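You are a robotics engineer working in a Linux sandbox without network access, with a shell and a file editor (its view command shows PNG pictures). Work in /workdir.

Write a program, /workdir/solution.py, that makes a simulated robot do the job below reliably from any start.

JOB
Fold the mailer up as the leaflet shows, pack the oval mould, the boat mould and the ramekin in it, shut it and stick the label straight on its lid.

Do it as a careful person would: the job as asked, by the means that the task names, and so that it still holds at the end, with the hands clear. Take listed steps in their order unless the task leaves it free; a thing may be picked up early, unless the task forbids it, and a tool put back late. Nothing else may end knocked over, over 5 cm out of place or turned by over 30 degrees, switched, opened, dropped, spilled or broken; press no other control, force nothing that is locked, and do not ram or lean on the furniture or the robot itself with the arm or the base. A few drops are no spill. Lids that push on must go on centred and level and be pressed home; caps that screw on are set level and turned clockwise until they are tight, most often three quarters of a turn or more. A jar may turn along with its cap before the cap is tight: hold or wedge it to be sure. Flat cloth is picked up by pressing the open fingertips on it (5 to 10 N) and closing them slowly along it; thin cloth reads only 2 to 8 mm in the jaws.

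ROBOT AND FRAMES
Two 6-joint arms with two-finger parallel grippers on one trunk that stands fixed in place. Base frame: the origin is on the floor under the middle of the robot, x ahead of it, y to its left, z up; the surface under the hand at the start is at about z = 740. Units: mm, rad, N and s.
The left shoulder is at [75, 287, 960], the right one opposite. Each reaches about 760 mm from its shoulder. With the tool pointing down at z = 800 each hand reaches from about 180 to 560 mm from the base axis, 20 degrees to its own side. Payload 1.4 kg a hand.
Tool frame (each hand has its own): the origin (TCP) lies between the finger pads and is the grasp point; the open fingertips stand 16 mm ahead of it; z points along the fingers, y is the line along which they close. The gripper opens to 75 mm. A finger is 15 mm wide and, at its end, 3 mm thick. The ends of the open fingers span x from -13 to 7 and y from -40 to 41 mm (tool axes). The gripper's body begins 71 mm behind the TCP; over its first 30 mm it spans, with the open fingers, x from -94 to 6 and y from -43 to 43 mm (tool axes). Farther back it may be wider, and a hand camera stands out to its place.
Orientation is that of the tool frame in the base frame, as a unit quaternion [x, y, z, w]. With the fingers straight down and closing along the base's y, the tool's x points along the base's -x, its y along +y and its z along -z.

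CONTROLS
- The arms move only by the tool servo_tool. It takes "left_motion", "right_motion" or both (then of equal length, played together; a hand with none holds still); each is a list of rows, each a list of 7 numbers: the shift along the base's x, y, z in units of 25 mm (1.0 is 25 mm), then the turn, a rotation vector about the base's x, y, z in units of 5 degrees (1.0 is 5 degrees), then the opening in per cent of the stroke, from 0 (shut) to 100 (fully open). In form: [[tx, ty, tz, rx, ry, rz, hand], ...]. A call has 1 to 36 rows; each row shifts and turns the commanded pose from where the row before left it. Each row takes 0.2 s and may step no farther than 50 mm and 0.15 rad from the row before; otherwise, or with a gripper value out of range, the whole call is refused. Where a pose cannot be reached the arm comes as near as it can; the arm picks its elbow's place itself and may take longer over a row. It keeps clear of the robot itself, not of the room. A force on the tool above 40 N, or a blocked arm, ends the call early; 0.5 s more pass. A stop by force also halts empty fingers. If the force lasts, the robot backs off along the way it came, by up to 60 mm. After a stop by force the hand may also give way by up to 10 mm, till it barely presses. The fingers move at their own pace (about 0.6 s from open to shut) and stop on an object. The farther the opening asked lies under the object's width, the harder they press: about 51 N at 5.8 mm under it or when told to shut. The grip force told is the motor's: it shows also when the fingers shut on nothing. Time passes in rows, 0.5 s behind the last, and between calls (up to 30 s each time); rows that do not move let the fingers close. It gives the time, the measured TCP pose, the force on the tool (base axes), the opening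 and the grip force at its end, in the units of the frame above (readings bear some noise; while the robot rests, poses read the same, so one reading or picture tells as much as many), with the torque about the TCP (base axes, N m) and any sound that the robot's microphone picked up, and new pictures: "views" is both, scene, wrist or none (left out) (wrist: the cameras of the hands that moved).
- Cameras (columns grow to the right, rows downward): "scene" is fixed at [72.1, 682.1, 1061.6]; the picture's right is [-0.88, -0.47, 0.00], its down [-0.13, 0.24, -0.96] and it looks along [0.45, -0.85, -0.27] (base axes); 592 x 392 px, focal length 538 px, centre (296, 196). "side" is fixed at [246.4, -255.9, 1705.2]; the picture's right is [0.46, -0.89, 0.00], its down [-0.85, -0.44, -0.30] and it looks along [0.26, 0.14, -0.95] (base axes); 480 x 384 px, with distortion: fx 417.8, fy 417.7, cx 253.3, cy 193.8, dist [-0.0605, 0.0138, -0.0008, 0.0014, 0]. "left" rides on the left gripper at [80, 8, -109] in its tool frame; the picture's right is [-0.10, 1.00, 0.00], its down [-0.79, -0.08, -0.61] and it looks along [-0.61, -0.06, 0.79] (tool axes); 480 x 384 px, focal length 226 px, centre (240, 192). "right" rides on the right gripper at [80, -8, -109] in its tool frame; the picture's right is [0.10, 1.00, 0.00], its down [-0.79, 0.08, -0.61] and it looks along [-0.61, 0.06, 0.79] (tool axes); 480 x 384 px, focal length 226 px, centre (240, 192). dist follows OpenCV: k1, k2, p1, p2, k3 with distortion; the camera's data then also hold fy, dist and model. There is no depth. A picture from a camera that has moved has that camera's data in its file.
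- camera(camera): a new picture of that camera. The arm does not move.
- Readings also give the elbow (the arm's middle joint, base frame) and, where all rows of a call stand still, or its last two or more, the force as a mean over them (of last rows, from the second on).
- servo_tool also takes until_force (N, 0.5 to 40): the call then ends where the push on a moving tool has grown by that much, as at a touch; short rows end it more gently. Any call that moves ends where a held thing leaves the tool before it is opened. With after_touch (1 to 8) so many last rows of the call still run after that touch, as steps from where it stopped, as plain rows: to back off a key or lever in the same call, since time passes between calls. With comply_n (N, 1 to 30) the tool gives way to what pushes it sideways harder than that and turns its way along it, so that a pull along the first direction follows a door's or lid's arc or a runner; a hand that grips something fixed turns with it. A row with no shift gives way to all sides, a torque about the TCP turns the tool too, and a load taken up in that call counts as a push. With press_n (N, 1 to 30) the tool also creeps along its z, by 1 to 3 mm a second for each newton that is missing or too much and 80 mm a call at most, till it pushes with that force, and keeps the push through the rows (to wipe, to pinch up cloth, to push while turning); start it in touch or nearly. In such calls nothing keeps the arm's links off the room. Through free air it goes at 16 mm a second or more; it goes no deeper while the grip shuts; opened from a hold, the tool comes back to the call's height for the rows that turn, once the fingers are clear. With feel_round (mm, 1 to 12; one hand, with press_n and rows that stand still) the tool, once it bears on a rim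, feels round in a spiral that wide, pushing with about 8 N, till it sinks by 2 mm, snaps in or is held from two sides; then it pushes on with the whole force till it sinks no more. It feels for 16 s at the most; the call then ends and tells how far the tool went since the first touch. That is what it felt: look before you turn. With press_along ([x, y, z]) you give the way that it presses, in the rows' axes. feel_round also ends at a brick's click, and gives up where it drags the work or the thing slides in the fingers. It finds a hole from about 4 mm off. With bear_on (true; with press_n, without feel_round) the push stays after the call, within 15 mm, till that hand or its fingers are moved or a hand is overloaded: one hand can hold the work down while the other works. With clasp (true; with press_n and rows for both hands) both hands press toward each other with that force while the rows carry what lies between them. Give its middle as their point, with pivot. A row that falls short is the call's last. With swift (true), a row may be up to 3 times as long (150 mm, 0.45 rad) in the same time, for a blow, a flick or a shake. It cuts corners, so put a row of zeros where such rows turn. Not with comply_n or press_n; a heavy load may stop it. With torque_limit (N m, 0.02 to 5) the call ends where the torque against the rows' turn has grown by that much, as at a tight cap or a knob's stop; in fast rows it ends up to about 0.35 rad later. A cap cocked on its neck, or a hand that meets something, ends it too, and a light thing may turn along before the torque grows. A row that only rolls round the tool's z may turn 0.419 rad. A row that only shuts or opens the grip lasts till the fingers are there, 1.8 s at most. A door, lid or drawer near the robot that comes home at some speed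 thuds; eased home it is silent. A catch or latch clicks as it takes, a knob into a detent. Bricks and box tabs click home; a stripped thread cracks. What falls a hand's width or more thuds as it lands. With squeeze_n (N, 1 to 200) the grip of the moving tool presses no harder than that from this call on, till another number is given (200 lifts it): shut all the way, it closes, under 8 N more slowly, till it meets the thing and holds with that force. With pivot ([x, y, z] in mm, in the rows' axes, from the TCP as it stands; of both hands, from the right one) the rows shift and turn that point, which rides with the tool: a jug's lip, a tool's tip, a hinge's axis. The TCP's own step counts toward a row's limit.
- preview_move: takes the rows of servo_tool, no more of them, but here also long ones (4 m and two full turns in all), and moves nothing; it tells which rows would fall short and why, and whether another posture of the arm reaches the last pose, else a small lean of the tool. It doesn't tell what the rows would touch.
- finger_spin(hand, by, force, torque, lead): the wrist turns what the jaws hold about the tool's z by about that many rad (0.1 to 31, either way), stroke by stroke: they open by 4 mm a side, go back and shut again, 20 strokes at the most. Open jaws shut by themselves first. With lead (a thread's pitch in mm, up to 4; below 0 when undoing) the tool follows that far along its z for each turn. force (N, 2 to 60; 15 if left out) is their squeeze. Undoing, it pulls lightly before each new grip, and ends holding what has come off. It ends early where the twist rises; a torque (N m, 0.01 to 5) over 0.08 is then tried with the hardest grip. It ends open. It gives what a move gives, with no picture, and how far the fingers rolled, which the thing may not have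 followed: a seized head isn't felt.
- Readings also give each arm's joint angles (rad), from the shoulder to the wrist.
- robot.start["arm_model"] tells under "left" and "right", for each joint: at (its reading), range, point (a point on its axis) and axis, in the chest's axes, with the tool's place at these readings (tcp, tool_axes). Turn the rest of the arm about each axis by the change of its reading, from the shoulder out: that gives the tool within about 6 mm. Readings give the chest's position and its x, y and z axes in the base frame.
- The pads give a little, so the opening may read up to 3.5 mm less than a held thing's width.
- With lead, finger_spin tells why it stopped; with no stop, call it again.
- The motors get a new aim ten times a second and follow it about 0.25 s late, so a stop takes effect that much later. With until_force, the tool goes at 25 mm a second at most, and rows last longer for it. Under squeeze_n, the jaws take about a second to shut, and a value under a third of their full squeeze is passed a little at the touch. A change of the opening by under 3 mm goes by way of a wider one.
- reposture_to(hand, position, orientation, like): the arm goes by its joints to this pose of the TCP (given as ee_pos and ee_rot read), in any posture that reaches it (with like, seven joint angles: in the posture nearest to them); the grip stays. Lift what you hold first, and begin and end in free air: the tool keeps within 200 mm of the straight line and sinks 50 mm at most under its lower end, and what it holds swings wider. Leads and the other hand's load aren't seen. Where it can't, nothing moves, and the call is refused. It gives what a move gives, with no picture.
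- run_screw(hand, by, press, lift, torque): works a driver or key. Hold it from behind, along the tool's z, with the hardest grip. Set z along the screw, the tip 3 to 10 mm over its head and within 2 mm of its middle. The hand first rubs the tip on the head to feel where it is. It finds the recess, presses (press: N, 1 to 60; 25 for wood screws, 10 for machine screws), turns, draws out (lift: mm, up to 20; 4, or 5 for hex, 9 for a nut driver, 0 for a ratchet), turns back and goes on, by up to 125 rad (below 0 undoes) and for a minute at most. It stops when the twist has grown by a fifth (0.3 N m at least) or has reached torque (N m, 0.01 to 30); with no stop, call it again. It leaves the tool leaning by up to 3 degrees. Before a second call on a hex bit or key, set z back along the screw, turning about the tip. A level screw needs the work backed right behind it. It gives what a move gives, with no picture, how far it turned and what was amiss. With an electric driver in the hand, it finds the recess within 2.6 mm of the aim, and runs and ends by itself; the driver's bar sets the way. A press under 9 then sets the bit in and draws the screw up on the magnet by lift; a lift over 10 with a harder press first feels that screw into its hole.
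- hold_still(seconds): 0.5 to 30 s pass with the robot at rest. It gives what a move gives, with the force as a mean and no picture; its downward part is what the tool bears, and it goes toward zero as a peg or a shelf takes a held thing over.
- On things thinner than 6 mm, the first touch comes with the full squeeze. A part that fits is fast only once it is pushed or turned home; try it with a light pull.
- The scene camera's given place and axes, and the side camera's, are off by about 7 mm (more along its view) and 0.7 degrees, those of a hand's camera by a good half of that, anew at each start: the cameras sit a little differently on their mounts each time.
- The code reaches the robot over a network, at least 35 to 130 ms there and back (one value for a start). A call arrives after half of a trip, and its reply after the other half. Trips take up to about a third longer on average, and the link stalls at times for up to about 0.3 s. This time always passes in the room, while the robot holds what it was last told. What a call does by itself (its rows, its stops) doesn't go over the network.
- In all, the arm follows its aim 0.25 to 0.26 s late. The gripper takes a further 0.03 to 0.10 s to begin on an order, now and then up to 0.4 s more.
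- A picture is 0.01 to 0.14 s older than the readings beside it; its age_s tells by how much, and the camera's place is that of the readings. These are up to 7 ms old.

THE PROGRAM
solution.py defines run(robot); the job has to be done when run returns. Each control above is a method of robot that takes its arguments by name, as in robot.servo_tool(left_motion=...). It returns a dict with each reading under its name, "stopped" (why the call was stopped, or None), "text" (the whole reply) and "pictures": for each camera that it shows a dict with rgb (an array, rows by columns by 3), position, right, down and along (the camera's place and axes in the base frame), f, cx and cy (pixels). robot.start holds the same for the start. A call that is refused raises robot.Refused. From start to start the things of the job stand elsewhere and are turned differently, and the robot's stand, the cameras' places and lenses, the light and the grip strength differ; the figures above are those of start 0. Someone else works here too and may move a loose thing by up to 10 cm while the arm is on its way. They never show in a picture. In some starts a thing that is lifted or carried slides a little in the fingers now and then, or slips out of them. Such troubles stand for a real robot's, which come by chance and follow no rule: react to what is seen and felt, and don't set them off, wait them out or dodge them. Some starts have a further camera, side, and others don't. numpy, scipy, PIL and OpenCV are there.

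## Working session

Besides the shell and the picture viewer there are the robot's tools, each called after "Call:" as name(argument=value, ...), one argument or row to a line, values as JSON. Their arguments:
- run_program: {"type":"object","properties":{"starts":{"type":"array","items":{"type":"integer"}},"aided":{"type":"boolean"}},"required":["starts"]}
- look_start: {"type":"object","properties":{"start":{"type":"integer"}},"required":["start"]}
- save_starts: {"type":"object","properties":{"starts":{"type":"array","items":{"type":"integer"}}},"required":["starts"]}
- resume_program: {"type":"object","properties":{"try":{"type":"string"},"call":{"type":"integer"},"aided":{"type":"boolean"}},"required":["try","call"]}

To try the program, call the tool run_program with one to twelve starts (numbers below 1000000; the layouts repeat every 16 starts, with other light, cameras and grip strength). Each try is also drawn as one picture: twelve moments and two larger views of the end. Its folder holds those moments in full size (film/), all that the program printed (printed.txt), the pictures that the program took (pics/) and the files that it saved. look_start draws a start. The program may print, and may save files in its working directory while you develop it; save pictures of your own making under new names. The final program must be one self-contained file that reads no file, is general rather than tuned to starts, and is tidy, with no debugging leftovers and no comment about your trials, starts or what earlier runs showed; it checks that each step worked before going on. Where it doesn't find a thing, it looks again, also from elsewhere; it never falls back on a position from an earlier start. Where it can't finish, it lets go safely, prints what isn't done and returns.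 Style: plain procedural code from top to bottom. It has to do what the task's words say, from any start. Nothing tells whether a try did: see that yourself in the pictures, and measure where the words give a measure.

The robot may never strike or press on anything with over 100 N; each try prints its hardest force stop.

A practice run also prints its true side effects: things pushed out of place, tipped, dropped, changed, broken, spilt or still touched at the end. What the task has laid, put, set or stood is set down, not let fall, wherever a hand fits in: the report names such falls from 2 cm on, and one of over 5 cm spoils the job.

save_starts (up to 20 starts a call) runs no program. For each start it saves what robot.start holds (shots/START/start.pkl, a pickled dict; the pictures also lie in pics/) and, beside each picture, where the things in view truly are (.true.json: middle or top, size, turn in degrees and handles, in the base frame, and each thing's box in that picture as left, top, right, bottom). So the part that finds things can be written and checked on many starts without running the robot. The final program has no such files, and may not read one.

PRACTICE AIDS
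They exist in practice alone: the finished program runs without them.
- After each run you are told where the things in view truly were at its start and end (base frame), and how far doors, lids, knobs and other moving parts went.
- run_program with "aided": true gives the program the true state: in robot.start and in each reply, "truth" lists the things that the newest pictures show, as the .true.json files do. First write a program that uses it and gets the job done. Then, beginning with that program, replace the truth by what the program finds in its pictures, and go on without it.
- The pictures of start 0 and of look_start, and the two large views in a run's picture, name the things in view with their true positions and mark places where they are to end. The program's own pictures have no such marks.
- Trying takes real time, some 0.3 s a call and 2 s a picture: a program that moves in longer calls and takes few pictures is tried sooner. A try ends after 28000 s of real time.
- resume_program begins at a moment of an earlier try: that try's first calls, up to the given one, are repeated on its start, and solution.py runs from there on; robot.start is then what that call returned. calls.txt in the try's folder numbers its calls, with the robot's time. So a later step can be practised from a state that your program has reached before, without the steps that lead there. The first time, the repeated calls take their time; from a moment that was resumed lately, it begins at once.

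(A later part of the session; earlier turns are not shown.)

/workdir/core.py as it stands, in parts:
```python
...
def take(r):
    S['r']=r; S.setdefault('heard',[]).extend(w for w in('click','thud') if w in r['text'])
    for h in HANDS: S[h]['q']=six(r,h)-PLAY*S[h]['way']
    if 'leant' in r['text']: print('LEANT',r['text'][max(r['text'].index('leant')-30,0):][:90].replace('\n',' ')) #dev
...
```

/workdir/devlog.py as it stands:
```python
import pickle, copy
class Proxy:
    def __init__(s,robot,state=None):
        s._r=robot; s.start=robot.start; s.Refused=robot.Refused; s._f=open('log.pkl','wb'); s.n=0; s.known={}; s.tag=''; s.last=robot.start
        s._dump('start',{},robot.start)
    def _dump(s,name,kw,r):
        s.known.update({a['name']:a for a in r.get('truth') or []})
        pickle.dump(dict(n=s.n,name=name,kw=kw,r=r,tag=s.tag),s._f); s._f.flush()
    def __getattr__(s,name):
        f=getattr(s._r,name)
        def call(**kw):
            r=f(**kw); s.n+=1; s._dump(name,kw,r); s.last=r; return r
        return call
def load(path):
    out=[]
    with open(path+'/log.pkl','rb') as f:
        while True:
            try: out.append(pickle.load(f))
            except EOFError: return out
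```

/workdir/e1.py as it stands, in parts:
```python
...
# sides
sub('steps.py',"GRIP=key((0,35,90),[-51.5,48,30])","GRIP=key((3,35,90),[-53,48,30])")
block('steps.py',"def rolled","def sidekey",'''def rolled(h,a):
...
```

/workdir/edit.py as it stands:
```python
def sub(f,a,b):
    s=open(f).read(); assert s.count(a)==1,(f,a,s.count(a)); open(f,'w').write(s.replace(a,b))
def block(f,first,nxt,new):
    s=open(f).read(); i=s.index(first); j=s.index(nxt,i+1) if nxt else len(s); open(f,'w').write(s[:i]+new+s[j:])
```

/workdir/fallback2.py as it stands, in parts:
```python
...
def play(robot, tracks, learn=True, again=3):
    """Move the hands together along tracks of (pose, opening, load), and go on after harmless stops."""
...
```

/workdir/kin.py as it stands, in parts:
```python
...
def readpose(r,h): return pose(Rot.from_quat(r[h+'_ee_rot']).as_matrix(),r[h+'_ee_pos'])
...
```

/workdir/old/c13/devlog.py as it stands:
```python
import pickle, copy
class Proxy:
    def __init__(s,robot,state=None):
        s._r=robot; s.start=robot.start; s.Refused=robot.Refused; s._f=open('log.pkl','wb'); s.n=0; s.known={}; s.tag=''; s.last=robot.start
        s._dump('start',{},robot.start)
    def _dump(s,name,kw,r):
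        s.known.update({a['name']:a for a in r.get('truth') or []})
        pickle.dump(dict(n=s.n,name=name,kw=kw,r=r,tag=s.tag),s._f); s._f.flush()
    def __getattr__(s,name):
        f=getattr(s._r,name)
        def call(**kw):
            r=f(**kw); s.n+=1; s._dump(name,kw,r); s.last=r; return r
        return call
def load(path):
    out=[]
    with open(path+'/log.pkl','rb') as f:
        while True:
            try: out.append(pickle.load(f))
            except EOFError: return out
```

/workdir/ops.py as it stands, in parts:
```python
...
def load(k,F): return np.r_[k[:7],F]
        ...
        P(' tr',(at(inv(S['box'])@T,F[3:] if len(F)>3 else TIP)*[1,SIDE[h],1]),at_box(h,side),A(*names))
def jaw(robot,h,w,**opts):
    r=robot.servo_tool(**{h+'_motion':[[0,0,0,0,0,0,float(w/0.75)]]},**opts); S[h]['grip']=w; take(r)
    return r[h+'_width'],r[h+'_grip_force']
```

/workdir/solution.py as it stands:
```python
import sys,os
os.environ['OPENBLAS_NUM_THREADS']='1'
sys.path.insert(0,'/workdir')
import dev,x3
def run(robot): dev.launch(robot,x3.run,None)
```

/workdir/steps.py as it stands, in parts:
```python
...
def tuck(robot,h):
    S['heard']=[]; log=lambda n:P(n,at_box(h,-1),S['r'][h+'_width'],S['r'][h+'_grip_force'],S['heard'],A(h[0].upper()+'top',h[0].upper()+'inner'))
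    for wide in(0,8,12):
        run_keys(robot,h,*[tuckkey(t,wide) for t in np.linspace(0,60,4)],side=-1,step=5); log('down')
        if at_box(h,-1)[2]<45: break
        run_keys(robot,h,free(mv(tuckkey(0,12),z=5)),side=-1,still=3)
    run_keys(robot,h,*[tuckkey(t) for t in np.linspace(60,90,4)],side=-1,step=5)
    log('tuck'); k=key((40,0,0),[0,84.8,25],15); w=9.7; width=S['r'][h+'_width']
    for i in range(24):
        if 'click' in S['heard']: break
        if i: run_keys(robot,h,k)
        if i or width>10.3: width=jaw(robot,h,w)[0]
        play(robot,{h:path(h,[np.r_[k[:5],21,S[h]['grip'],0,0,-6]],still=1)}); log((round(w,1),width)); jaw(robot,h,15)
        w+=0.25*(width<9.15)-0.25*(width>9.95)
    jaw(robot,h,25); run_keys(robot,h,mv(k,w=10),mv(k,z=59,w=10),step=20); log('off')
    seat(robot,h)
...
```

```bash
cd /workdir && python3 - <<'E'
from edit import sub,block
block('ops.py','def jaw(',None,'''def jaw(robot,h,w):
    r=robot.servo_tool(**{h+'_motion':[[0,0,0,0,0,0,float(w/0.75)]]}); S[h]['grip']=w; take(r)
    if r['stopped']:
        print('STOP jaw',r['stopped'][:70])
        for hand in HANDS: S[hand]['Tc']=readpose(r,hand)
        r=play(robot,{hand:[(S[hand]['aim'],S[hand]['grip'],S[hand]['F'])]*3 for hand in HANDS},False)
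    return r[h+'_width']
''')
sub('steps.py',"width=jaw(robot,h,w)[0]","width=jaw(robot,h,w)")
E
grep -o "jaw='[^']*'" texts.py; python3 - <<'E'
import devlog,glob,collections
c=collections.Counter()
for d in sorted(glob.glob('/workdir/runs/11[046]_start*')):
    for e in devlog.load(d):
        st=e['r'].get('stopped')
        if st: c[e['name'],'views' in e['kw'],st.split('): ')[-1][:28],st[-60:]]+=1
for k,v in c.items(): print(v,k)
E
```

```text
jaw='open or shut the fingers alone; gives their opening and force'
80 ('servo_tool', True, 'the held thing left the tool', 'ng left the tool; the commanded pose is now the measured one')
3 ('servo_tool', True, 'the force on the tool passed', ' after the stop); the commanded pose is now the measured one')
4 ('servo_tool', False, 'the held thing left the tool', 'ng left the tool; the commanded pose is now the measured one')
1 ('servo_tool', True, 'the arm was blocked; the com', ' arm was blocked; the commanded pose is now the measured one')
2 ('servo_tool', False, 'the force on the tool passed', ' after the stop); the commanded pose is now the measured one')
```

```bash
cd /workdir && sed -i "s/jaw='open or shut the fingers alone; gives their opening and force'/jaw='open or shut the fingers alone, and take up both aims again if that is stopped; gives the opening'/" texts.py && python3 - <<'E'
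import devlog,glob,collections
for d in sorted(glob.glob('/workdir/runs/11[046]_start*')):
    L=devlog.load(d)
    for e in L:
        st=e['r'].get('stopped')
        if st and 'views' not in e['kw'] and 'left the' in st: print(d[-12:],e['n'],e['kw'],st[:30],e['r']['left_width'],e['r']['right_width'])
E
python3 build.py; wc -l final.py; grep -n -A22 "^def gather\|^def stays_shut" final.py | head -70
```

```text
/110_start85 284 {'left_motion': [[0, 0, 0, 0, 0, 0, 12.933333333333332]]} stopped in row 1 (left hand):  9.9 1.9
/110_start88 286 {'left_motion': [[0, 0, 0, 0, 0, 0, 12.533333333333331]]} stopped in row 1 (left hand):  12.7 2.3
114_start104 283 {'left_motion': [[0, 0, 0, 0, 0, 0, 12.6]]} stopped in row 1 (left hand):  12.7 2.2
/114_start92 329 {'left_motion': [[0, 0, 0, 0, 0, 0, 12.933333333333332]]} stopped in row 1 (left hand):  13.2 2.1
UNDEFINED trouble
UNDEFINED x
UNDEFINED y
UNDEFINED z
UNDEFINED n
UNDEFINED i
UNDEFINED n
UNDEFINED poly
UNDEFINED side
UNDEFINED back
UNDEFINED along
dropped ['campose'] dropped ['rob'] dropped ['A'] dropped ['true_box'] dropped ['angles'] dropped ['sync'] dropped ['trace'] dropped ['W'] dropped ['thing'] 
lines 2823
2823 final.py
2147:def stays_shut(robot):
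2148-    """Press on the lid's front, harder while it stands proud; tells whether it is home."""
2149-    above = key((10, 35, 90), [-30, 0, 150])
2150-    for h, N in ((RIGHT, 6), (LEFT, 18), (RIGHT, 26), (LEFT, 26)):
2151-        short = observe(robot, h, lid=90, flap=90, wingL=90, wingR=90, back=88)
2152-        if gaping():
2153-            return False
2154-        run_keys(robot, h, OUT, above, step=25)
2155-        press(robot, h, above[:3], above[3:5], N, z=60)
2156-        proud = at_box(h)[2] - 60
2157-        run_keys(robot, h, offset(above, z=-80), above, OUT, step=25)
2158-        if short < 12 and proud < 7:
2159-            return True
2160-    return False
2161-
2162-
2163-def shut_lid(robot):
2164-    """Bend the tuck flap and shut the lid, while the left hand holds the box down."""
2165-    for again, x in enumerate((0, -14, 0, -22)):
2166-        hold_strip(robot, LEFT, x)
2167-        observe(robot, RIGHT)
2168-        if again:
2169-            reopen(robot, RIGHT)
--
2396:def gather(robot, h):
2397-    """Draw the two tins back from the front wall and in from the side walls, to leave room for the lid's flap and
2398-    wings.
2399-    """
2400-    for out, start, end in ((14, 49, 24), (28, -62, -53)):
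2401-
2402-        def spot(x, y, z):
2403-            return key((22, out, 90), [x, y * SIDE[h], z])
2404-
2405-        middle = (start + 2 * end) / 3
2406-        run_keys(robot, h, spot(5, start, 95), spot(5, start, 35), step=15, tol=2)
2407-        run_keys(robot, h, spot(5, start, 35), spot(5, start, 12), step=8, tol=2)
2408-        run_keys(robot, h, spot(5, start, 12), spot(39, start, 12), step=6, tol=2)
2409-        run_keys(robot, h, spot(39, start, 12), spot(14, start, 12), spot(14, end, 12), step=6, tol=2)
2410-        run_keys(robot, h, spot(14, end, 12), spot(12, middle, 20), spot(8, middle, 95), step=12)
2411-
2412-
2413-def pack_one(robot, name):
2414-    """Find one mould and pack it, if need be after setting it down the right way round."""
2415-    h = SEATS[name][0]
2416-    for again in range(8):
2417-        score, B, G = holds(h, name, seek_mould(robot, h, name), SEATS[name][3])[0]
2418-        if score < (2 if again else 3):
```

```bash
cd /workdir && cp final.py solution.py && cp final.py fallback3.py && mkdir -p old/c14 && cp *.py old/c14/ && python3 -c "import solution" && python3 -m pyflakes solution.py 2>&1 | head
```

```text
python3.13: No module named pyflakes
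```

Call:
run_program(
  starts=[122,123,124,125,126,127,128,129,130,131,132,133],
)

```text
start 122: the program ran to its end; ended at 1154 s after 664 calls; force stops 0; side effects: none; picture: runs/117_start122/film.png
truly, at the start (base frame, mm): mailer middle [479.0, 9.0, 741.0], turned -100.0 degrees; oval mould middle [430.0, -268.0, 749.0], turned 3.0 degrees; mailer inside top [483.0, 8.0, 743.0], turned -100.0 degrees; boat mould middle [490.0, 304.0, 748.0], turned -69.0 degrees; ramekin middle [614.0, 239.0, 751.0], turned 30.0 degrees; label middle [553.0, -331.0, 815.0], turned -79.0 degrees; mailer right front ear middle [383.0, -83.0, 741.0], turned to -0.0 degrees (shut 90.0, open 0.0); mailer right wall top middle [453.0, -139.0, 741.0], turned to -0.0 degrees (shut 90.0, open 0.0); mailer right inner wall middle [448.0, -170.0, 741.0], turned to -0.0 degrees (shut 90.0, open 0.0); mailer right outer wall middle [459.0, -107.0, 741.0], turned to -0.0 degrees (shut 90.0, open 0.0); mailer left front ear middle [420.0, 128.0, 741.0], turned to -0.0 degrees (shut 90.0, open 0.0); mailer front wall middle [400.0, 23.0, 741.0], turned to 0.0 degrees (shut 90.0, open 0.0); mailer left outer wall middle [499.0, 124.0, 741.0], turned to -0.0 degrees (shut 90.0, open 0.0); mailer right back ear middle [538.0, -111.0, 741.0], turned to 0.0 degrees (shut 90.0, open 0.0); mailer left wall top middle [505.0, 156.0, 741.0], turned to -0.0 degrees (shut 90.0, open 0.0); mailer left inner wall middle [510.0, 187.0, 741.0], turned to -0.0 degrees (shut 90.0, open 0.0)
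truly, at the end (base frame, mm): mailer middle [400.0, 1.0, 741.0], turned -88.0 degrees; oval mould middle [407.0, 45.0, 752.0], turned 99.0 degrees; mailer inside top [404.0, 1.0, 743.0], turned -88.0 degrees; boat mould middle [400.0, -49.0, 751.0], turned -97.0 degrees; ramekin middle [415.0, -8.0, 754.0], turned -44.0 degrees; label middle [402.0, -21.0, 799.0], turned -89.0 degrees; mailer right wall top middle [402.0, -85.0, 799.0], turned to 93.6 degrees (shut 90.0, open 0.0); mailer right front ear middle [371.0, -85.0, 771.0], turned to 89.4 degrees (shut 90.0, open 0.0); mailer left wall top middle [397.0, 86.0, 799.0], turned to 94.3 degrees (shut 90.0, open 0.0); mailer right outer wall middle [402.0, -88.0, 771.0], turned to 89.5 degrees (shut 90.0, open 0.0); mailer right lid wing middle [403.0, -76.0, 776.0], turned to 90.9 degrees (shut 90.0, open 0.0); mailer right inner wall middle [402.0, -81.0, 771.0], turned to 85.7 degrees (shut 90.0, open 0.0); mailer left front ear middle [366.0, 85.0, 771.0], turned to 89.4 degrees (shut 90.0, open 0.0); mailer left outer wall middle [397.0, 89.0, 771.0], turned to 89.5 degrees (shut 90.0, open 0.0); mailer right back ear middle [430.0, -84.0, 769.0], turned to 89.5 degrees (shut 90.0, open 0.0); mailer left lid wing middle [399.0, 77.0, 776.0], turned to 91.7 degrees (shut 90.0, open 0.0)
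truly, parts that move: mailer right front ear turns from 90 (shut) to 0 (open) degrees: -0 at the start, -78.5 to 164.9 on the way, 89.4 at the end; mailer right wall top turns from 90 (shut) to 0 (open) degrees: -0 at the start, -0 to 98.7 on the way, 93.6 at the end; mailer right inner wall turns from 90 (shut) to 0 (open) degrees: -0 at the start, -0.1 to 110.2 on the way, 85.7 at the end; mailer right outer wall turns from 90 (shut) to 0 (open) degrees: -0 at the start, -0 to 90.2 on the way, 89.5 at the end; mailer left front ear turns from 90 (shut) to 0 (open) degrees: -0 at the start, -78.5 to 165 on the way, 89.4 at the end; mailer front wall turns from 90 (shut) to 0 (open) degrees: 0 at the start, 0 to 161.2 on the way, 85.1 at the end; mailer left outer wall turns from 90 (shut) to 0 (open) degrees: -0 at the start, -0.2 to 90.5 on the way, 89.5 at the end; mailer right back ear turns from 90 (shut) to 0 (open) degrees: 0 at the start, -57.3 to 172 on the way, 89.5 at the end
The mailer is folded, packed, shut and labelled.

start 123: the program ran to its end; ended at 1237 s after 701 calls; force stops 0; side effects: none; picture: runs/117_start123/film.png
truly, at the start (base frame, mm): mailer middle [427.0, -25.0, 741.0], turned -90.0 degrees; oval mould middle [450.0, -374.0, 749.0], turned -26.0 degrees; mailer inside top [431.0, -25.0, 743.0], turned -90.0 degrees; boat mould middle [470.0, 304.0, 748.0], turned 167.0 degrees; ramekin middle [577.0, 300.0, 751.0], turned 129.0 degrees; label middle [524.0, -355.0, 815.0], turned -90.0 degrees; mailer left front ear middle [348.0, 83.0, 741.0], turned to -0.0 degrees (shut 90.0, open 0.0); mailer right front ear middle [348.0, -132.0, 741.0], turned to -0.0 degrees (shut 90.0, open 0.0); mailer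 left outer wall middle [427.0, 93.0, 741.0], turned to -0.0 degrees (shut 90.0, open 0.0); mailer left wall top middle [427.0, 125.0, 741.0], turned to -0.0 degrees (shut 90.0, open 0.0); mailer front wall middle [347.0, -24.0, 741.0], turned to -0.0 degrees (shut 90.0, open 0.0); mailer right outer wall middle [427.0, -142.0, 741.0], turned to -0.0 degrees (shut 90.0, open 0.0); mailer left inner wall middle [427.0, 157.0, 741.0], turned to -0.0 degrees (shut 90.0, open 0.0); mailer right wall top middle [427.0, -174.0, 741.0], turned to -0.0 degrees (shut 90.0, open 0.0); mailer right inner wall middle [427.0, -206.0, 741.0], turned to -0.0 degrees (shut 90.0, open 0.0); mailer left back ear middle [506.0, 83.0, 741.0], turned to 0.0 degrees (shut 90.0, open 0.0)
truly, at the end (base frame, mm): mailer middle [388.0, 11.0, 741.0], turned -89.0 degrees; oval mould middle [394.0, 54.0, 752.0], turned 89.0 degrees; mailer inside top [392.0, 11.0, 743.0], turned -89.0 degrees; ramekin middle [403.0, 2.0, 754.0], turned 45.0 degrees; label middle [392.0, -9.0, 799.0], turned -89.0 degrees; mailer right wall top middle [390.0, -75.0, 799.0], turned to 93.8 degrees (shut 90.0, open 0.0); mailer left wall top middle [386.0, 96.0, 799.0], turned to 93.8 degrees (shut 90.0, open 0.0); mailer right front ear middle [358.0, -75.0, 771.0], turned to 89.4 degrees (shut 90.0, open 0.0); mailer left front ear middle [355.0, 95.0, 771.0], turned to 89.4 degrees (shut 90.0, open 0.0); mailer right outer wall middle [390.0, -78.0, 771.0], turned to 89.5 degrees (shut 90.0, open 0.0); mailer right lid wing middle [391.0, -66.0, 776.0], turned to 92.0 degrees (shut 90.0, open 0.0); mailer right inner wall middle [390.0, -71.0, 771.0], turned to 85.4 degrees (shut 90.0, open 0.0); mailer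 left outer wall middle [386.0, 99.0, 771.0], turned to 89.5 degrees (shut 90.0, open 0.0); mailer left lid wing middle [387.0, 87.0, 776.0], turned to 92.0 degrees (shut 90.0, open 0.0); mailer left inner wall middle [386.0, 92.0, 771.0], turned to 85.5 degrees (shut 90.0, open 0.0); mailer left back ear middle [414.0, 96.0, 769.0], turned to 89.5 degrees (shut 90.0, open 0.0)
truly, parts that move: mailer left front ear turns from 90 (shut) to 0 (open) degrees: -0 at the start, -78.9 to 165.7 on the way, 89.4 at the end; mailer right front ear turns from 90 (shut) to 0 (open) degrees: -0 at the start, -78.9 to 164.4 on the way, 89.4 at the end; mailer left outer wall turns from 90 (shut) to 0 (open) degrees: -0 at the start, -0.2 to 90.5 on the way, 89.5 at the end; mailer left wall top turns from 90 (shut) to 0 (open) degrees: -0 at the start, -0 to 98.5 on the way, 93.8 at the end; mailer front wall turns from 90 (shut) to 0 (open) degrees: -0 at the start, -0 to 161.5 on the way, 85 at the end; mailer right outer wall turns from 90 (shut) to 0 (open) degrees: -0 at the start, -0 to 90.4 on the way, 89.5 at the end; mailer left inner wall turns from 90 (shut) to 0 (open) degrees: -0 at the start, -0.1 to 111.5 on the way, 85.5 at the end; mailer right wall top turns from 90 (shut) to 0 (open) degrees: -0 at the start, -0 to 98.8 on the way, 93.8 at the end
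The mailer is folded, packed, shut and labelled.

start 124: the program ran to its end; ended at 1346 s after 767 calls; force stops 0; side effects: none; picture: runs/117_start124/film.png
truly, at the start (base frame, mm): mailer middle [437.0, 12.0, 741.0], turned -60.0 degrees; oval mould middle [419.0, -245.0, 749.0], turned -64.0 degrees; mailer inside top [440.0, 14.0, 743.0], turned -60.0 degrees; boat mould middle [356.0, 181.0, 751.0], turned 27.0 degrees; ramekin middle [585.0, 287.0, 751.0], turned -96.0 degrees; label middle [516.0, -356.0, 815.0], turned -82.0 degrees; mailer left inner wall middle [347.0, 169.0, 741.0], turned to 0.0 degrees (shut 90.0, open 0.0); mailer left wall top middle [363.0, 142.0, 741.0], turned to -0.0 degrees (shut 90.0, open 0.0); mailer left outer wall middle [379.0, 114.0, 741.0], turned to -0.0 degrees (shut 90.0, open 0.0); mailer left back ear middle [452.0, 144.0, 741.0], turned to 0.0 degrees (shut 90.0, open 0.0); mailer right front ear middle [422.0, -121.0, 741.0], turned to -0.0 degrees (shut 90.0, open 0.0); mailer front wall middle [367.0, -28.0, 741.0], turned to -0.0 degrees (shut 90.0, open 0.0); mailer left front ear middle [315.0, 66.0, 742.0], turned to -0.0 degrees (shut 90.0, open 0.0); mailer left lid wing middle [527.0, 176.0, 741.0], turned to 0.0 degrees (shut 90.0, open 0.0); mailer right outer wall middle [495.0, -90.0, 741.0], turned to -0.0 degrees (shut 90.0, open 0.0); plain silver cup middle [368.0, 400.0, 753.0], turned -128.0 degrees
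truly, at the end (base frame, mm): mailer middle [385.0, -22.0, 741.0], turned -95.0 degrees; oval mould middle [389.0, 19.0, 752.0], turned -91.0 degrees; boat mould middle [374.0, -69.0, 751.0], turned 78.0 degrees; ramekin middle [398.0, -33.0, 754.0], turned 174.0 degrees; label middle [384.0, -42.0, 801.0], turned -95.0 degrees; mailer right wall top middle [377.0, -107.0, 799.0], turned to 92.6 degrees (shut 90.0, open 0.0); mailer right front ear middle [347.0, -104.0, 770.0], turned to 89.4 degrees (shut 90.0, open 0.0); mailer left wall top middle [392.0, 63.0, 799.0], turned to 93.5 degrees (shut 90.0, open 0.0); mailer right outer wall middle [377.0, -110.0, 771.0], turned to 89.5 degrees (shut 90.0, open 0.0); mailer right lid wing middle [378.0, -98.0, 778.0], turned to 92.1 degrees (shut 90.0, open 0.0); mailer right inner wall middle [378.0, -103.0, 771.0], turned to 86.7 degrees (shut 90.0, open 0.0); mailer right back ear middle [405.0, -109.0, 769.0], turned to 89.5 degrees (shut 90.0, open 0.0); mailer left front ear middle [362.0, 66.0, 770.0], turned to 89.4 degrees (shut 90.0, open 0.0); mailer left outer wall middle [393.0, 66.0, 771.0], turned to 89.5 degrees (shut 90.0, open 0.0); mailer left lid wing middle [392.0, 54.0, 778.0], turned to 91.9 degrees (shut 90.0, open 0.0); mailer left inner wall middle [392.0, 59.0, 771.0], turned to 85.8 degrees (shut 90.0, open 0.0)
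truly, parts that move: mailer left inner wall turns from 90 (shut) to 0 (open) degrees: 0 at the start, 0 to 111.9 on the way, 85.8 at the end; mailer left wall top turns from 90 (shut) to 0 (open) degrees: -0 at the start, -0.2 to 98.8 on the way, 93.5 at the end; mailer left outer wall turns from 90 (shut) to 0 (open) degrees: -0 at the start, -0.2 to 90.5 on the way, 89.5 at the end; mailer left back ear turns from 90 (shut) to 0 (open) degrees: 0 at the start, -51.3 to 172 on the way, 89.5 at the end; mailer right front ear turns from 90 (shut) to 0 (open) degrees: -0 at the start, -78.9 to 165.1 on the way, 89.4 at the end; mailer front wall turns from 90 (shut) to 0 (open) degrees: -0 at the start, -0 to 161.6 on the way, 86.5 at the end; mailer left front ear turns from 90 (shut) to 0 (open) degrees: -0 at the start, -78.9 to 164.3 on the way, 89.4 at the end; mailer left lid wing turns from 90 (shut) to 0 (open) degrees: 0 at the start, -0.4 to 172 on the way, 91.9 at the end
The mailer is folded, packed, shut and labelled.

start 125: the program ran to its end; ended at 1233 s after 684 calls; force stops 0; side effects: none; picture: runs/117_start125/film.png
truly, at the start (base frame, mm): mailer middle [347.0, 46.0, 741.0], turned -83.0 degrees; oval mould middle [323.0, -254.0, 749.0], turned 2.0 degrees; mailer inside top [351.0, 47.0, 743.0], turned -83.0 degrees; boat mould middle [601.0, 220.0, 748.0], turned -169.0 degrees; ramekin middle [408.0, 311.0, 751.0], turned -78.0 degrees; label middle [470.0, -311.0, 815.0], turned -69.0 degrees; mailer left outer wall middle [332.0, 163.0, 741.0], turned to -0.0 degrees (shut 90.0, open 0.0); mailer left front ear middle [254.0, 143.0, 741.0], turned to -0.0 degrees (shut 90.0, open 0.0); mailer left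 wall top middle [328.0, 195.0, 741.0], turned to -0.0 degrees (shut 90.0, open 0.0); mailer front wall middle [267.0, 36.0, 741.0], turned to 0.0 degrees (shut 90.0, open 0.0); mailer left inner wall middle [324.0, 226.0, 741.0], turned to -0.0 degrees (shut 90.0, open 0.0); mailer left back ear middle [411.0, 163.0, 741.0], turned to 0.0 degrees (shut 90.0, open 0.0); mailer back wall middle [427.0, 56.0, 741.0], turned to -0.0 degrees (shut 90.0, open 0.0); mailer right front ear middle [282.0, -70.0, 741.0], turned to -0.0 degrees (shut 90.0, open 0.0); mailer right inner wall middle [370.0, -134.0, 741.0], turned to -0.0 degrees (shut 90.0, open 0.0); mailer right wall top middle [366.0, -102.0, 741.0], turned to -0.0 degrees (shut 90.0, open 0.0)
truly, at the end (base frame, mm): mailer middle [395.0, 21.0, 741.0], turned -89.0 degrees; oval mould middle [398.0, 63.0, 752.0], turned -81.0 degrees; mailer inside top [399.0, 21.0, 743.0], turned -89.0 degrees; boat mould middle [399.0, -30.0, 751.0], turned -97.0 degrees; label middle [391.0, -1.0, 799.0], turned -88.0 degrees; mailer left wall top middle [393.0, 106.0, 799.0], turned to 94.4 degrees (shut 90.0, open 0.0); mailer left front ear middle [362.0, 105.0, 771.0], turned to 89.4 degrees (shut 90.0, open 0.0); mailer left outer wall middle [393.0, 109.0, 771.0], turned to 89.5 degrees (shut 90.0, open 0.0); mailer left lid wing middle [394.0, 96.0, 776.0], turned to 94.0 degrees (shut 90.0, open 0.0); mailer left inner wall middle [393.0, 102.0, 771.0], turned to 84.9 degrees (shut 90.0, open 0.0); mailer left back ear middle [421.0, 107.0, 769.0], turned to 89.5 degrees (shut 90.0, open 0.0); mailer right wall top middle [397.0, -64.0, 799.0], turned to 93.2 degrees (shut 90.0, open 0.0); mailer right front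 ear middle [366.0, -65.0, 771.0], turned to 89.4 degrees (shut 90.0, open 0.0); mailer right outer wall middle [397.0, -68.0, 771.0], turned to 89.5 degrees (shut 90.0, open 0.0); mailer right inner wall middle [397.0, -61.0, 771.0], turned to 86.1 degrees (shut 90.0, open 0.0); mailer right lid wing middle [398.0, -55.0, 776.0], turned to 92.4 degrees (shut 90.0, open 0.0)
truly, parts that move: mailer left outer wall turns from 90 (shut) to 0 (open) degrees: -0 at the start, -0.2 to 90.5 on the way, 89.5 at the end; mailer left front ear turns from 90 (shut) to 0 (open) degrees: -0 at the start, -78.9 to 164.6 on the way, 89.4 at the end; mailer left wall top turns from 90 (shut) to 0 (open) degrees: -0 at the start, -0 to 98.8 on the way, 94.4 at the end; mailer front wall turns from 90 (shut) to 0 (open) degrees: 0 at the start, -0.1 to 161.6 on the way, 85.6 at the end; mailer left inner wall turns from 90 (shut) to 0 (open) degrees: -0 at the start, -0.1 to 109.9 on the way, 84.9 at the end; mailer left back ear turns from 90 (shut) to 0 (open) degrees: 0 at the start, -45.8 to 172 on the way, 89.5 at the end; mailer back wall turns from 90 (shut) to 0 (open) degrees: -0 at the start, -0 to 162.3 on the way, 91.3 at the end; mailer right front ear turns from 90 (shut) to 0 (open) degrees: -0 at the start, -78.9 to 165.5 on the way, 89.4 at the end
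The mailer is folded, packed, shut and labelled.

start 126: the program ran to its end; ended at 1308 s after 750 calls; force stops 0; side effects: none; picture: runs/117_start126/film.png
truly, at the start (base frame, mm): mailer middle [436.0, -7.0, 741.0], turned -84.0 degrees; oval mould middle [444.0, -297.0, 749.0], turned -34.0 degrees; mailer inside top [440.0, -7.0, 743.0], turned -84.0 degrees; boat mould middle [524.0, 210.0, 748.0], turned -6.0 degrees; ramekin middle [393.0, 255.0, 751.0], turned 132.0 degrees; label middle [542.0, -271.0, 815.0], turned -78.0 degrees; mailer left front ear middle [347.0, 92.0, 741.0], turned to -0.0 degrees (shut 90.0, open 0.0); mailer left wall top middle [422.0, 142.0, 741.0], turned to -0.0 degrees (shut 90.0, open 0.0); mailer left outer wall middle [425.0, 110.0, 741.0], turned to -0.0 degrees (shut 90.0, open 0.0); mailer left inner wall middle [419.0, 174.0, 741.0], turned to -0.0 degrees (shut 90.0, open 0.0); mailer front wall middle [356.0, -15.0, 741.0], turned to 0.0 degrees (shut 90.0, open 0.0); mailer left back ear middle [504.0, 108.0, 741.0], turned to 0.0 degrees (shut 90.0, open 0.0); mailer right front ear middle [368.0, -121.0, 741.0], turned to -0.0 degrees (shut 90.0, open 0.0); mailer back wall middle [516.0, 1.0, 741.0], turned to -0.0 degrees (shut 90.0, open 0.0); mailer right outer wall middle [447.0, -124.0, 741.0], turned to -0.0 degrees (shut 90.0, open 0.0); mailer left lid wing middle [586.0, 106.0, 741.0], turned to 0.0 degrees (shut 90.0, open 0.0)
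truly, at the end (base frame, mm): mailer middle [382.0, 54.0, 741.0], turned -85.0 degrees; oval mould middle [385.0, 97.0, 752.0], turned -73.0 degrees; mailer inside top [386.0, 54.0, 743.0], turned -85.0 degrees; boat mould middle [389.0, 2.0, 751.0], turned 87.0 degrees; ramekin middle [391.0, 45.0, 754.0], turned -52.0 degrees; label middle [385.0, 36.0, 799.0], turned -85.0 degrees; mailer left wall top middle [375.0, 139.0, 799.0], turned to 93.5 degrees (shut 90.0, open 0.0); mailer left front ear middle [343.0, 136.0, 771.0], turned to 89.4 degrees (shut 90.0, open 0.0); mailer left outer wall middle [375.0, 142.0, 771.0], turned to 89.5 degrees (shut 90.0, open 0.0); mailer left lid wing middle [377.0, 130.0, 776.0], turned to 92.4 degrees (shut 90.0, open 0.0); mailer left inner wall middle [375.0, 135.0, 771.0], turned to 85.8 degrees (shut 90.0, open 0.0); mailer left back ear middle [403.0, 141.0, 769.0], turned to 89.5 degrees (shut 90.0, open 0.0); mailer lid middle [382.0, 54.0, 797.0], turned to 91.5 degrees (shut 90.0, open 0.0); mailer front wall middle [328.0, 50.0, 770.0], turned to 85.1 degrees (shut 90.0, open 0.0); mailer tuck flap middle [333.0, 50.0, 769.0], turned to 88.0 degrees (shut 90.0, open 0.0); mailer right wall top middle [388.0, -31.0, 799.0], turned to 93.6 degrees (shut 90.0, open 0.0)
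truly, parts that move: mailer left front ear turns from 90 (shut) to 0 (open) degrees: -0 at the start, -78.8 to 164.5 on the way, 89.4 at the end; mailer left wall top turns from 90 (shut) to 0 (open) degrees: -0 at the start, -0 to 98.1 on the way, 93.5 at the end; mailer left outer wall turns from 90 (shut) to 0 (open) degrees: -0 at the start, -0.2 to 90.5 on the way, 89.5 at the end; mailer left inner wall turns from 90 (shut) to 0 (open) degrees: -0 at the start, -0.1 to 105.7 on the way, 85.8 at the end; mailer front wall turns from 90 (shut) to 0 (open) degrees: 0 at the start, 0 to 161.4 on the way, 85.1 at the end; mailer left back ear turns from 90 (shut) to 0 (open) degrees: 0 at the start, -43.1 to 172 on the way, 89.5 at the end; mailer right front ear turns from 90 (shut) to 0 (open) degrees: -0 at the start, -78.8 to 164.6 on the way, 89.4 at the end; mailer back wall turns from 90 (shut) to 0 (open) degrees: -0 at the start, -0 to 162.5 on the way, 91.2 at the end
The mailer is folded, packed, shut and labelled.

start 127: the program ran to its end; ended at 1299 s after 732 calls; force stops 0; side effects: none; picture: runs/117_start127/film.png
truly, at the start (base frame, mm): mailer middle [325.0, -41.0, 741.0], turned -57.0 degrees; oval mould middle [366.0, -331.0, 749.0], turned 49.0 degrees; mailer inside top [329.0, -39.0, 743.0], turned -57.0 degrees; boat mould middle [436.0, 140.0, 751.0], turned -15.0 degrees; ramekin middle [321.0, 251.0, 751.0], turned 89.0 degrees; label middle [450.0, -294.0, 815.0], turned -83.0 degrees; mailer right front ear middle [318.0, -174.0, 742.0], turned to -0.0 degrees (shut 90.0, open 0.0); mailer left back ear middle [333.0, 92.0, 741.0], turned to 0.0 degrees (shut 90.0, open 0.0); mailer right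 wall top middle [408.0, -166.0, 741.0], turned to -0.0 degrees (shut 90.0, open 0.0); mailer right outer wall middle [390.0, -139.0, 741.0], turned to -0.0 degrees (shut 90.0, open 0.0); mailer left wall top middle [243.0, 84.0, 741.0], turned to 0.0 degrees (shut 90.0, open 0.0); mailer right inner wall middle [425.0, -192.0, 741.0], turned to -0.0 degrees (shut 90.0, open 0.0); mailer left outer wall middle [261.0, 57.0, 741.0], turned to 0.0 degrees (shut 90.0, open 0.0); mailer left inner wall middle [226.0, 111.0, 741.0], turned to 0.0 degrees (shut 90.0, open 0.0); mailer left lid wing middle [405.0, 129.0, 741.0], turned to -0.0 degrees (shut 90.0, open 0.0); label feeder middle [495.0, -289.0, 777.0], turned -83.0 degrees
truly, at the end (base frame, mm): mailer middle [409.0, 31.0, 741.0], turned -92.0 degrees; oval mould middle [414.0, 74.0, 752.0], turned 92.0 degrees; mailer inside top [413.0, 31.0, 743.0], turned -92.0 degrees; boat mould middle [405.0, -18.0, 751.0], turned 78.0 degrees; ramekin middle [422.0, 21.0, 754.0], turned -37.0 degrees; label middle [408.0, 11.0, 799.0], turned -91.0 degrees; mailer left wall top middle [411.0, 116.0, 799.0], turned to 93.7 degrees (shut 90.0, open 0.0); mailer left front ear middle [379.0, 117.0, 771.0], turned to 89.4 degrees (shut 90.0, open 0.0); mailer left outer wall middle [411.0, 119.0, 771.0], turned to 89.5 degrees (shut 90.0, open 0.0); mailer left lid wing middle [412.0, 107.0, 776.0], turned to 92.7 degrees (shut 90.0, open 0.0); mailer left inner wall middle [411.0, 112.0, 771.0], turned to 85.6 degrees (shut 90.0, open 0.0); fluted gold cup middle [344.0, 350.0, 753.0], turned -128.0 degrees; mailer left back ear middle [440.0, 115.0, 769.0], turned to 89.5 degrees (shut 90.0, open 0.0); label feeder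 middle [495.0, -289.0, 777.0], turned -83.0 degrees; mailer right wall top middle [406.0, -54.0, 799.0], turned to 92.8 degrees (shut 90.0, open 0.0); plain silver cup middle [268.0, 350.0, 753.0], turned -128.0 degrees
truly, parts that move: mailer right front ear turns from 90 (shut) to 0 (open) degrees: -0 at the start, -76.9 to 164.5 on the way, 89.4 at the end; mailer left back ear turns from 90 (shut) to 0 (open) degrees: 0 at the start, -43.5 to 171.9 on the way, 89.5 at the end; mailer right wall top turns from 90 (shut) to 0 (open) degrees: -0 at the start, -0 to 98.4 on the way, 92.8 at the end; mailer right outer wall turns from 90 (shut) to 0 (open) degrees: -0 at the start, -0 to 90.3 on the way, 89.5 at the end; mailer left wall top turns from 90 (shut) to 0 (open) degrees: 0 at the start, 0 to 99.1 on the way, 93.7 at the end; mailer right inner wall turns from 90 (shut) to 0 (open) degrees: -0 at the start, -0 to 110.8 on the way, 86.4 at the end; mailer left outer wall turns from 90 (shut) to 0 (open) degrees: 0 at the start, -0.2 to 90.5 on the way, 89.5 at the end; mailer left inner wall turns from 90 (shut) to 0 (open) degrees: 0 at the start, -0.1 to 111.9 on the way, 85.6 at the end
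The mailer is folded, packed, shut and labelled.

start 128: the program ran to its end; ended at 1220 s after 696 calls; force stops 0; side effects: none; picture: runs/117_start128/film.png
truly, at the start (base frame, mm): mailer middle [385.0, -49.0, 741.0], turned -116.0 degrees; oval mould middle [408.0, -349.0, 749.0], turned 83.0 degrees; mailer inside top [389.0, -50.0, 743.0], turned -116.0 degrees; boat mould middle [366.0, 231.0, 748.0], turned 139.0 degrees; ramekin middle [589.0, 131.0, 751.0], turned 111.0 degrees; label middle [522.0, -366.0, 815.0], turned -82.0 degrees; mailer right inner wall middle [305.0, -211.0, 741.0], turned to -0.0 degrees (shut 90.0, open 0.0); mailer left front ear middle [362.0, 83.0, 741.0], turned to -0.0 degrees (shut 90.0, open 0.0); mailer right wall top middle [319.0, -183.0, 741.0], turned to -0.0 degrees (shut 90.0, open 0.0); mailer right outer wall middle [333.0, -154.0, 741.0], turned to -0.0 degrees (shut 90.0, open 0.0); mailer front wall middle [313.0, -13.0, 741.0], turned to 0.0 degrees (shut 90.0, open 0.0); mailer left outer wall middle [438.0, 57.0, 741.0], turned to -0.0 degrees (shut 90.0, open 0.0); mailer right back ear middle [408.0, -180.0, 741.0], turned to 0.0 degrees (shut 90.0, open 0.0); mailer left wall top middle [452.0, 86.0, 741.0], turned to -0.0 degrees (shut 90.0, open 0.0); mailer right front ear middle [267.0, -110.0, 741.0], turned to -0.0 degrees (shut 90.0, open 0.0); mailer left inner wall middle [466.0, 114.0, 741.0], turned to -0.0 degrees (shut 90.0, open 0.0)
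truly, at the end (base frame, mm): mailer middle [381.0, -1.0, 741.0], turned -88.0 degrees; oval mould middle [386.0, 42.0, 752.0], turned 101.0 degrees; mailer inside top [385.0, -1.0, 743.0], turned -88.0 degrees; ramekin middle [396.0, -10.0, 754.0], turned -83.0 degrees; label middle [382.0, -19.0, 799.0], turned -87.0 degrees; mailer left wall top middle [378.0, 84.0, 799.0], turned to 94.3 degrees (shut 90.0, open 0.0); mailer right wall top middle [384.0, -86.0, 799.0], turned to 93.6 degrees (shut 90.0, open 0.0); mailer right front ear middle [353.0, -87.0, 771.0], turned to 89.4 degrees (shut 90.0, open 0.0); mailer left front ear middle [346.0, 83.0, 771.0], turned to 89.4 degrees (shut 90.0, open 0.0); mailer right outer wall middle [384.0, -89.0, 771.0], turned to 89.5 degrees (shut 90.0, open 0.0); mailer left outer wall middle [378.0, 88.0, 771.0], turned to 89.5 degrees (shut 90.0, open 0.0); mailer right lid wing middle [385.0, -77.0, 776.0], turned to 92.1 degrees (shut 90.0, open 0.0); mailer right inner wall middle [384.0, -82.0, 771.0], turned to 85.7 degrees (shut 90.0, open 0.0); mailer left lid wing middle [379.0, 75.0, 776.0], turned to 92.1 degrees (shut 90.0, open 0.0); mailer left inner wall middle [378.0, 81.0, 771.0], turned to 85.0 degrees (shut 90.0, open 0.0); mailer left back ear middle [406.0, 85.0, 769.0], turned to 89.5 degrees (shut 90.0, open 0.0)
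truly, parts that move: mailer right inner wall turns from 90 (shut) to 0 (open) degrees: -0 at the start, -0.1 to 106.3 on the way, 85.7 at the end; mailer left front ear turns from 90 (shut) to 0 (open) degrees: -0 at the start, -78.9 to 164.7 on the way, 89.4 at the end; mailer right wall top turns from 90 (shut) to 0 (open) degrees: -0 at the start, -0 to 98.4 on the way, 93.6 at the end; mailer right outer wall turns from 90 (shut) to 0 (open) degrees: -0 at the start, -0 to 89.9 on the way, 89.5 at the end; mailer front wall turns from 90 (shut) to 0 (open) degrees: 0 at the start, 0 to 161.3 on the way, 85 at the end; mailer left outer wall turns from 90 (shut) to 0 (open) degrees: -0 at the start, -0.2 to 90.5 on the way, 89.5 at the end; mailer right back ear turns from 90 (shut) to 0 (open) degrees: 0 at the start, -71.1 to 172 on the way, 89.5 at the end; mailer left wall top turns from 90 (shut) to 0 (open) degrees: -0 at the start, -0 to 99.1 on the way, 94.3 at the end
The mailer is folded, packed, shut and labelled.

start 129: the program ran to its end; ended at 1246 s after 706 calls; force stops 0; side effects: none; picture: runs/117_start129/film.png
truly, at the start (base frame, mm): mailer middle [446.0, -3.0, 741.0], turned -92.0 degrees; oval mould middle [504.0, -376.0, 749.0], turned -16.0 degrees; mailer inside top [450.0, -3.0, 743.0], turned -92.0 degrees; boat mould middle [445.0, 265.0, 748.0], turned 95.0 degrees; ramekin middle [641.0, 185.0, 751.0], turned 122.0 degrees; label middle [591.0, -348.0, 815.0], turned -102.0 degrees; mailer left front ear middle [371.0, 107.0, 741.0], turned to -0.0 degrees (shut 90.0, open 0.0); mailer front wall middle [366.0, 0.0, 741.0], turned to 0.0 degrees (shut 90.0, open 0.0); mailer right front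 ear middle [364.0, -108.0, 741.0], turned to -0.0 degrees (shut 90.0, open 0.0); mailer right inner wall middle [441.0, -184.0, 741.0], turned to -0.0 degrees (shut 90.0, open 0.0); mailer right wall top middle [442.0, -153.0, 741.0], turned to -0.0 degrees (shut 90.0, open 0.0); mailer left outer wall middle [450.0, 115.0, 741.0], turned to -0.0 degrees (shut 90.0, open 0.0); mailer right outer wall middle [443.0, -120.0, 741.0], turned to -0.0 degrees (shut 90.0, open 0.0); mailer left wall top middle [451.0, 147.0, 741.0], turned to -0.0 degrees (shut 90.0, open 0.0); mailer left inner wall middle [452.0, 178.0, 741.0], turned to -0.0 degrees (shut 90.0, open 0.0); mailer left back ear middle [529.0, 102.0, 741.0], turned to 0.0 degrees (shut 90.0, open 0.0)
truly, at the end (base frame, mm): mailer middle [396.0, -1.0, 741.0], turned -87.0 degrees; oval mould middle [401.0, 43.0, 752.0], turned 95.0 degrees; mailer inside top [400.0, -1.0, 743.0], turned -87.0 degrees; ramekin middle [410.0, -8.0, 754.0], turned -36.0 degrees; label middle [399.0, -22.0, 799.0], turned -87.0 degrees; mailer right wall top middle [401.0, -87.0, 799.0], turned to 93.8 degrees (shut 90.0, open 0.0); mailer right front ear middle [369.0, -88.0, 771.0], turned to 89.4 degrees (shut 90.0, open 0.0); mailer right outer wall middle [401.0, -90.0, 771.0], turned to 89.5 degrees (shut 90.0, open 0.0); mailer right lid wing middle [401.0, -77.0, 776.0], turned to 92.9 degrees (shut 90.0, open 0.0); mailer right inner wall middle [400.0, -83.0, 771.0], turned to 85.5 degrees (shut 90.0, open 0.0); mailer left wall top middle [391.0, 84.0, 799.0], turned to 94.4 degrees (shut 90.0, open 0.0); mailer left front ear middle [360.0, 82.0, 771.0], turned to 89.4 degrees (shut 90.0, open 0.0); plain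 silver cup middle [418.0, 350.0, 753.0], turned -128.0 degrees; mailer left outer wall middle [391.0, 87.0, 771.0], turned to 89.5 degrees (shut 90.0, open 0.0); mailer left inner wall middle [391.0, 80.0, 771.0], turned to 84.9 degrees (shut 90.0, open 0.0); mailer left lid wing middle [393.0, 75.0, 776.0], turned to 92.2 degrees (shut 90.0, open 0.0)
truly, parts that move: mailer left front ear turns from 90 (shut) to 0 (open) degrees: -0 at the start, -78.6 to 164.9 on the way, 89.4 at the end; mailer front wall turns from 90 (shut) to 0 (open) degrees: 0 at the start, 0 to 161.3 on the way, 85 at the end; mailer right front ear turns from 90 (shut) to 0 (open) degrees: -0 at the start, -78.6 to 164 on the way, 89.4 at the end; mailer right inner wall turns from 90 (shut) to 0 (open) degrees: -0 at the start, -0 to 108.6 on the way, 85.5 at the end; mailer right wall top turns from 90 (shut) to 0 (open) degrees: -0 at the start, -0 to 99.2 on the way, 93.8 at the end; mailer left outer wall turns from 90 (shut) to 0 (open) degrees: -0 at the start, -0.2 to 90.4 on the way, 89.5 at the end; mailer right outer wall turns from 90 (shut) to 0 (open) degrees: -0 at the start, -0 to 90.4 on the way, 89.5 at the end; mailer left wall top turns from 90 (shut) to 0 (open) degrees: -0 at the start, -0 to 99.2 on the way, 94.4 at the end
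The mailer is folded, packed, shut and labelled.

start 130: the program ran to its end; ended at 1165 s after 684 calls; force stops 0; side effects: none; picture: runs/117_start130/film.png
truly, at the start (base frame, mm): mailer middle [351.0, 76.0, 741.0], turned -111.0 degrees; oval mould middle [383.0, -329.0, 749.0], turned -145.0 degrees; mailer inside top [355.0, 75.0, 743.0], turned -111.0 degrees; boat mould middle [555.0, 209.0, 748.0], turned -34.0 degrees; ramekin middle [365.0, 321.0, 751.0], turned 77.0 degrees; label middle [483.0, -357.0, 815.0], turned -72.0 degrees; mailer right inner wall middle [287.0, -93.0, 741.0], turned to -0.0 degrees (shut 90.0, open 0.0); mailer front wall middle [276.0, 105.0, 741.0], turned to 0.0 degrees (shut 90.0, open 0.0); mailer right wall top middle [298.0, -64.0, 741.0], turned to -0.0 degrees (shut 90.0, open 0.0); mailer left front ear middle [315.0, 205.0, 741.0], turned to -0.0 degrees (shut 90.0, open 0.0); mailer right outer wall middle [309.0, -34.0, 741.0], turned to -0.0 degrees (shut 90.0, open 0.0); mailer right back ear middle [387.0, -52.0, 741.0], turned to 0.0 degrees (shut 90.0, open 0.0); mailer left outer wall middle [393.0, 186.0, 741.0], turned to -0.0 degrees (shut 90.0, open 0.0); mailer left wall top middle [404.0, 216.0, 741.0], turned to -0.0 degrees (shut 90.0, open 0.0); mailer right front ear middle [239.0, 4.0, 741.0], turned to -0.0 degrees (shut 90.0, open 0.0); mailer back wall middle [426.0, 48.0, 741.0], turned to -0.0 degrees (shut 90.0, open 0.0)
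truly, at the end (base frame, mm): mailer middle [400.0, -12.0, 741.0], turned -89.0 degrees; oval mould middle [407.0, 30.0, 752.0], turned -80.0 degrees; mailer inside top [404.0, -12.0, 743.0], turned -89.0 degrees; boat mould middle [401.0, -62.0, 751.0], turned -97.0 degrees; ramekin middle [415.0, -22.0, 754.0], turned 0.0 degrees; label middle [402.0, -32.0, 799.0], turned -90.0 degrees; mailer left wall top middle [399.0, 73.0, 799.0], turned to 93.8 degrees (shut 90.0, open 0.0); mailer right wall top middle [401.0, -97.0, 799.0], turned to 92.8 degrees (shut 90.0, open 0.0); mailer right front ear middle [369.0, -97.0, 771.0], turned to 89.4 degrees (shut 90.0, open 0.0); mailer left outer wall middle [399.0, 77.0, 771.0], turned to 89.5 degrees (shut 90.0, open 0.0); mailer right outer wall middle [401.0, -101.0, 771.0], turned to 89.5 degrees (shut 90.0, open 0.0); mailer left lid wing middle [400.0, 64.0, 776.0], turned to 91.7 degrees (shut 90.0, open 0.0); mailer left inner wall middle [399.0, 69.0, 771.0], turned to 85.4 degrees (shut 90.0, open 0.0); mailer right lid wing middle [402.0, -88.0, 776.0], turned to 91.9 degrees (shut 90.0, open 0.0); mailer right inner wall middle [401.0, -93.0, 771.0], turned to 86.5 degrees (shut 90.0, open 0.0); mailer left back ear middle [427.0, 73.0, 769.0], turned to 89.5 degrees (shut 90.0, open 0.0)
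truly, parts that move: mailer right inner wall turns from 90 (shut) to 0 (open) degrees: -0 at the start, -0 to 111.2 on the way, 86.5 at the end; mailer front wall turns from 90 (shut) to 0 (open) degrees: 0 at the start, 0 to 161.5 on the way, 85.1 at the end; mailer right wall top turns from 90 (shut) to 0 (open) degrees: -0 at the start, -0 to 97.5 on the way, 92.8 at the end; mailer left front ear turns from 90 (shut) to 0 (open) degrees: -0 at the start, -78.8 to 164.8 on the way, 89.4 at the end; mailer right outer wall turns from 90 (shut) to 0 (open) degrees: -0 at the start, -0.1 to 90.2 on the way, 89.5 at the end; mailer right back ear turns from 90 (shut) to 0 (open) degrees: 0 at the start, -75.1 to 172 on the way, 89.5 at the end; mailer left outer wall turns from 90 (shut) to 0 (open) degrees: -0 at the start, -0.2 to 90.5 on the way, 89.5 at the end; mailer left wall top turns from 90 (shut) to 0 (open) degrees: -0 at the start, -0 to 99 on the way, 93.8 at the end
The mailer is folded, packed, shut and labelled.

start 131: the program ran to its end; ended at 1239 s after 708 calls; force stops 0; side effects: none; picture: runs/117_start131/film.png
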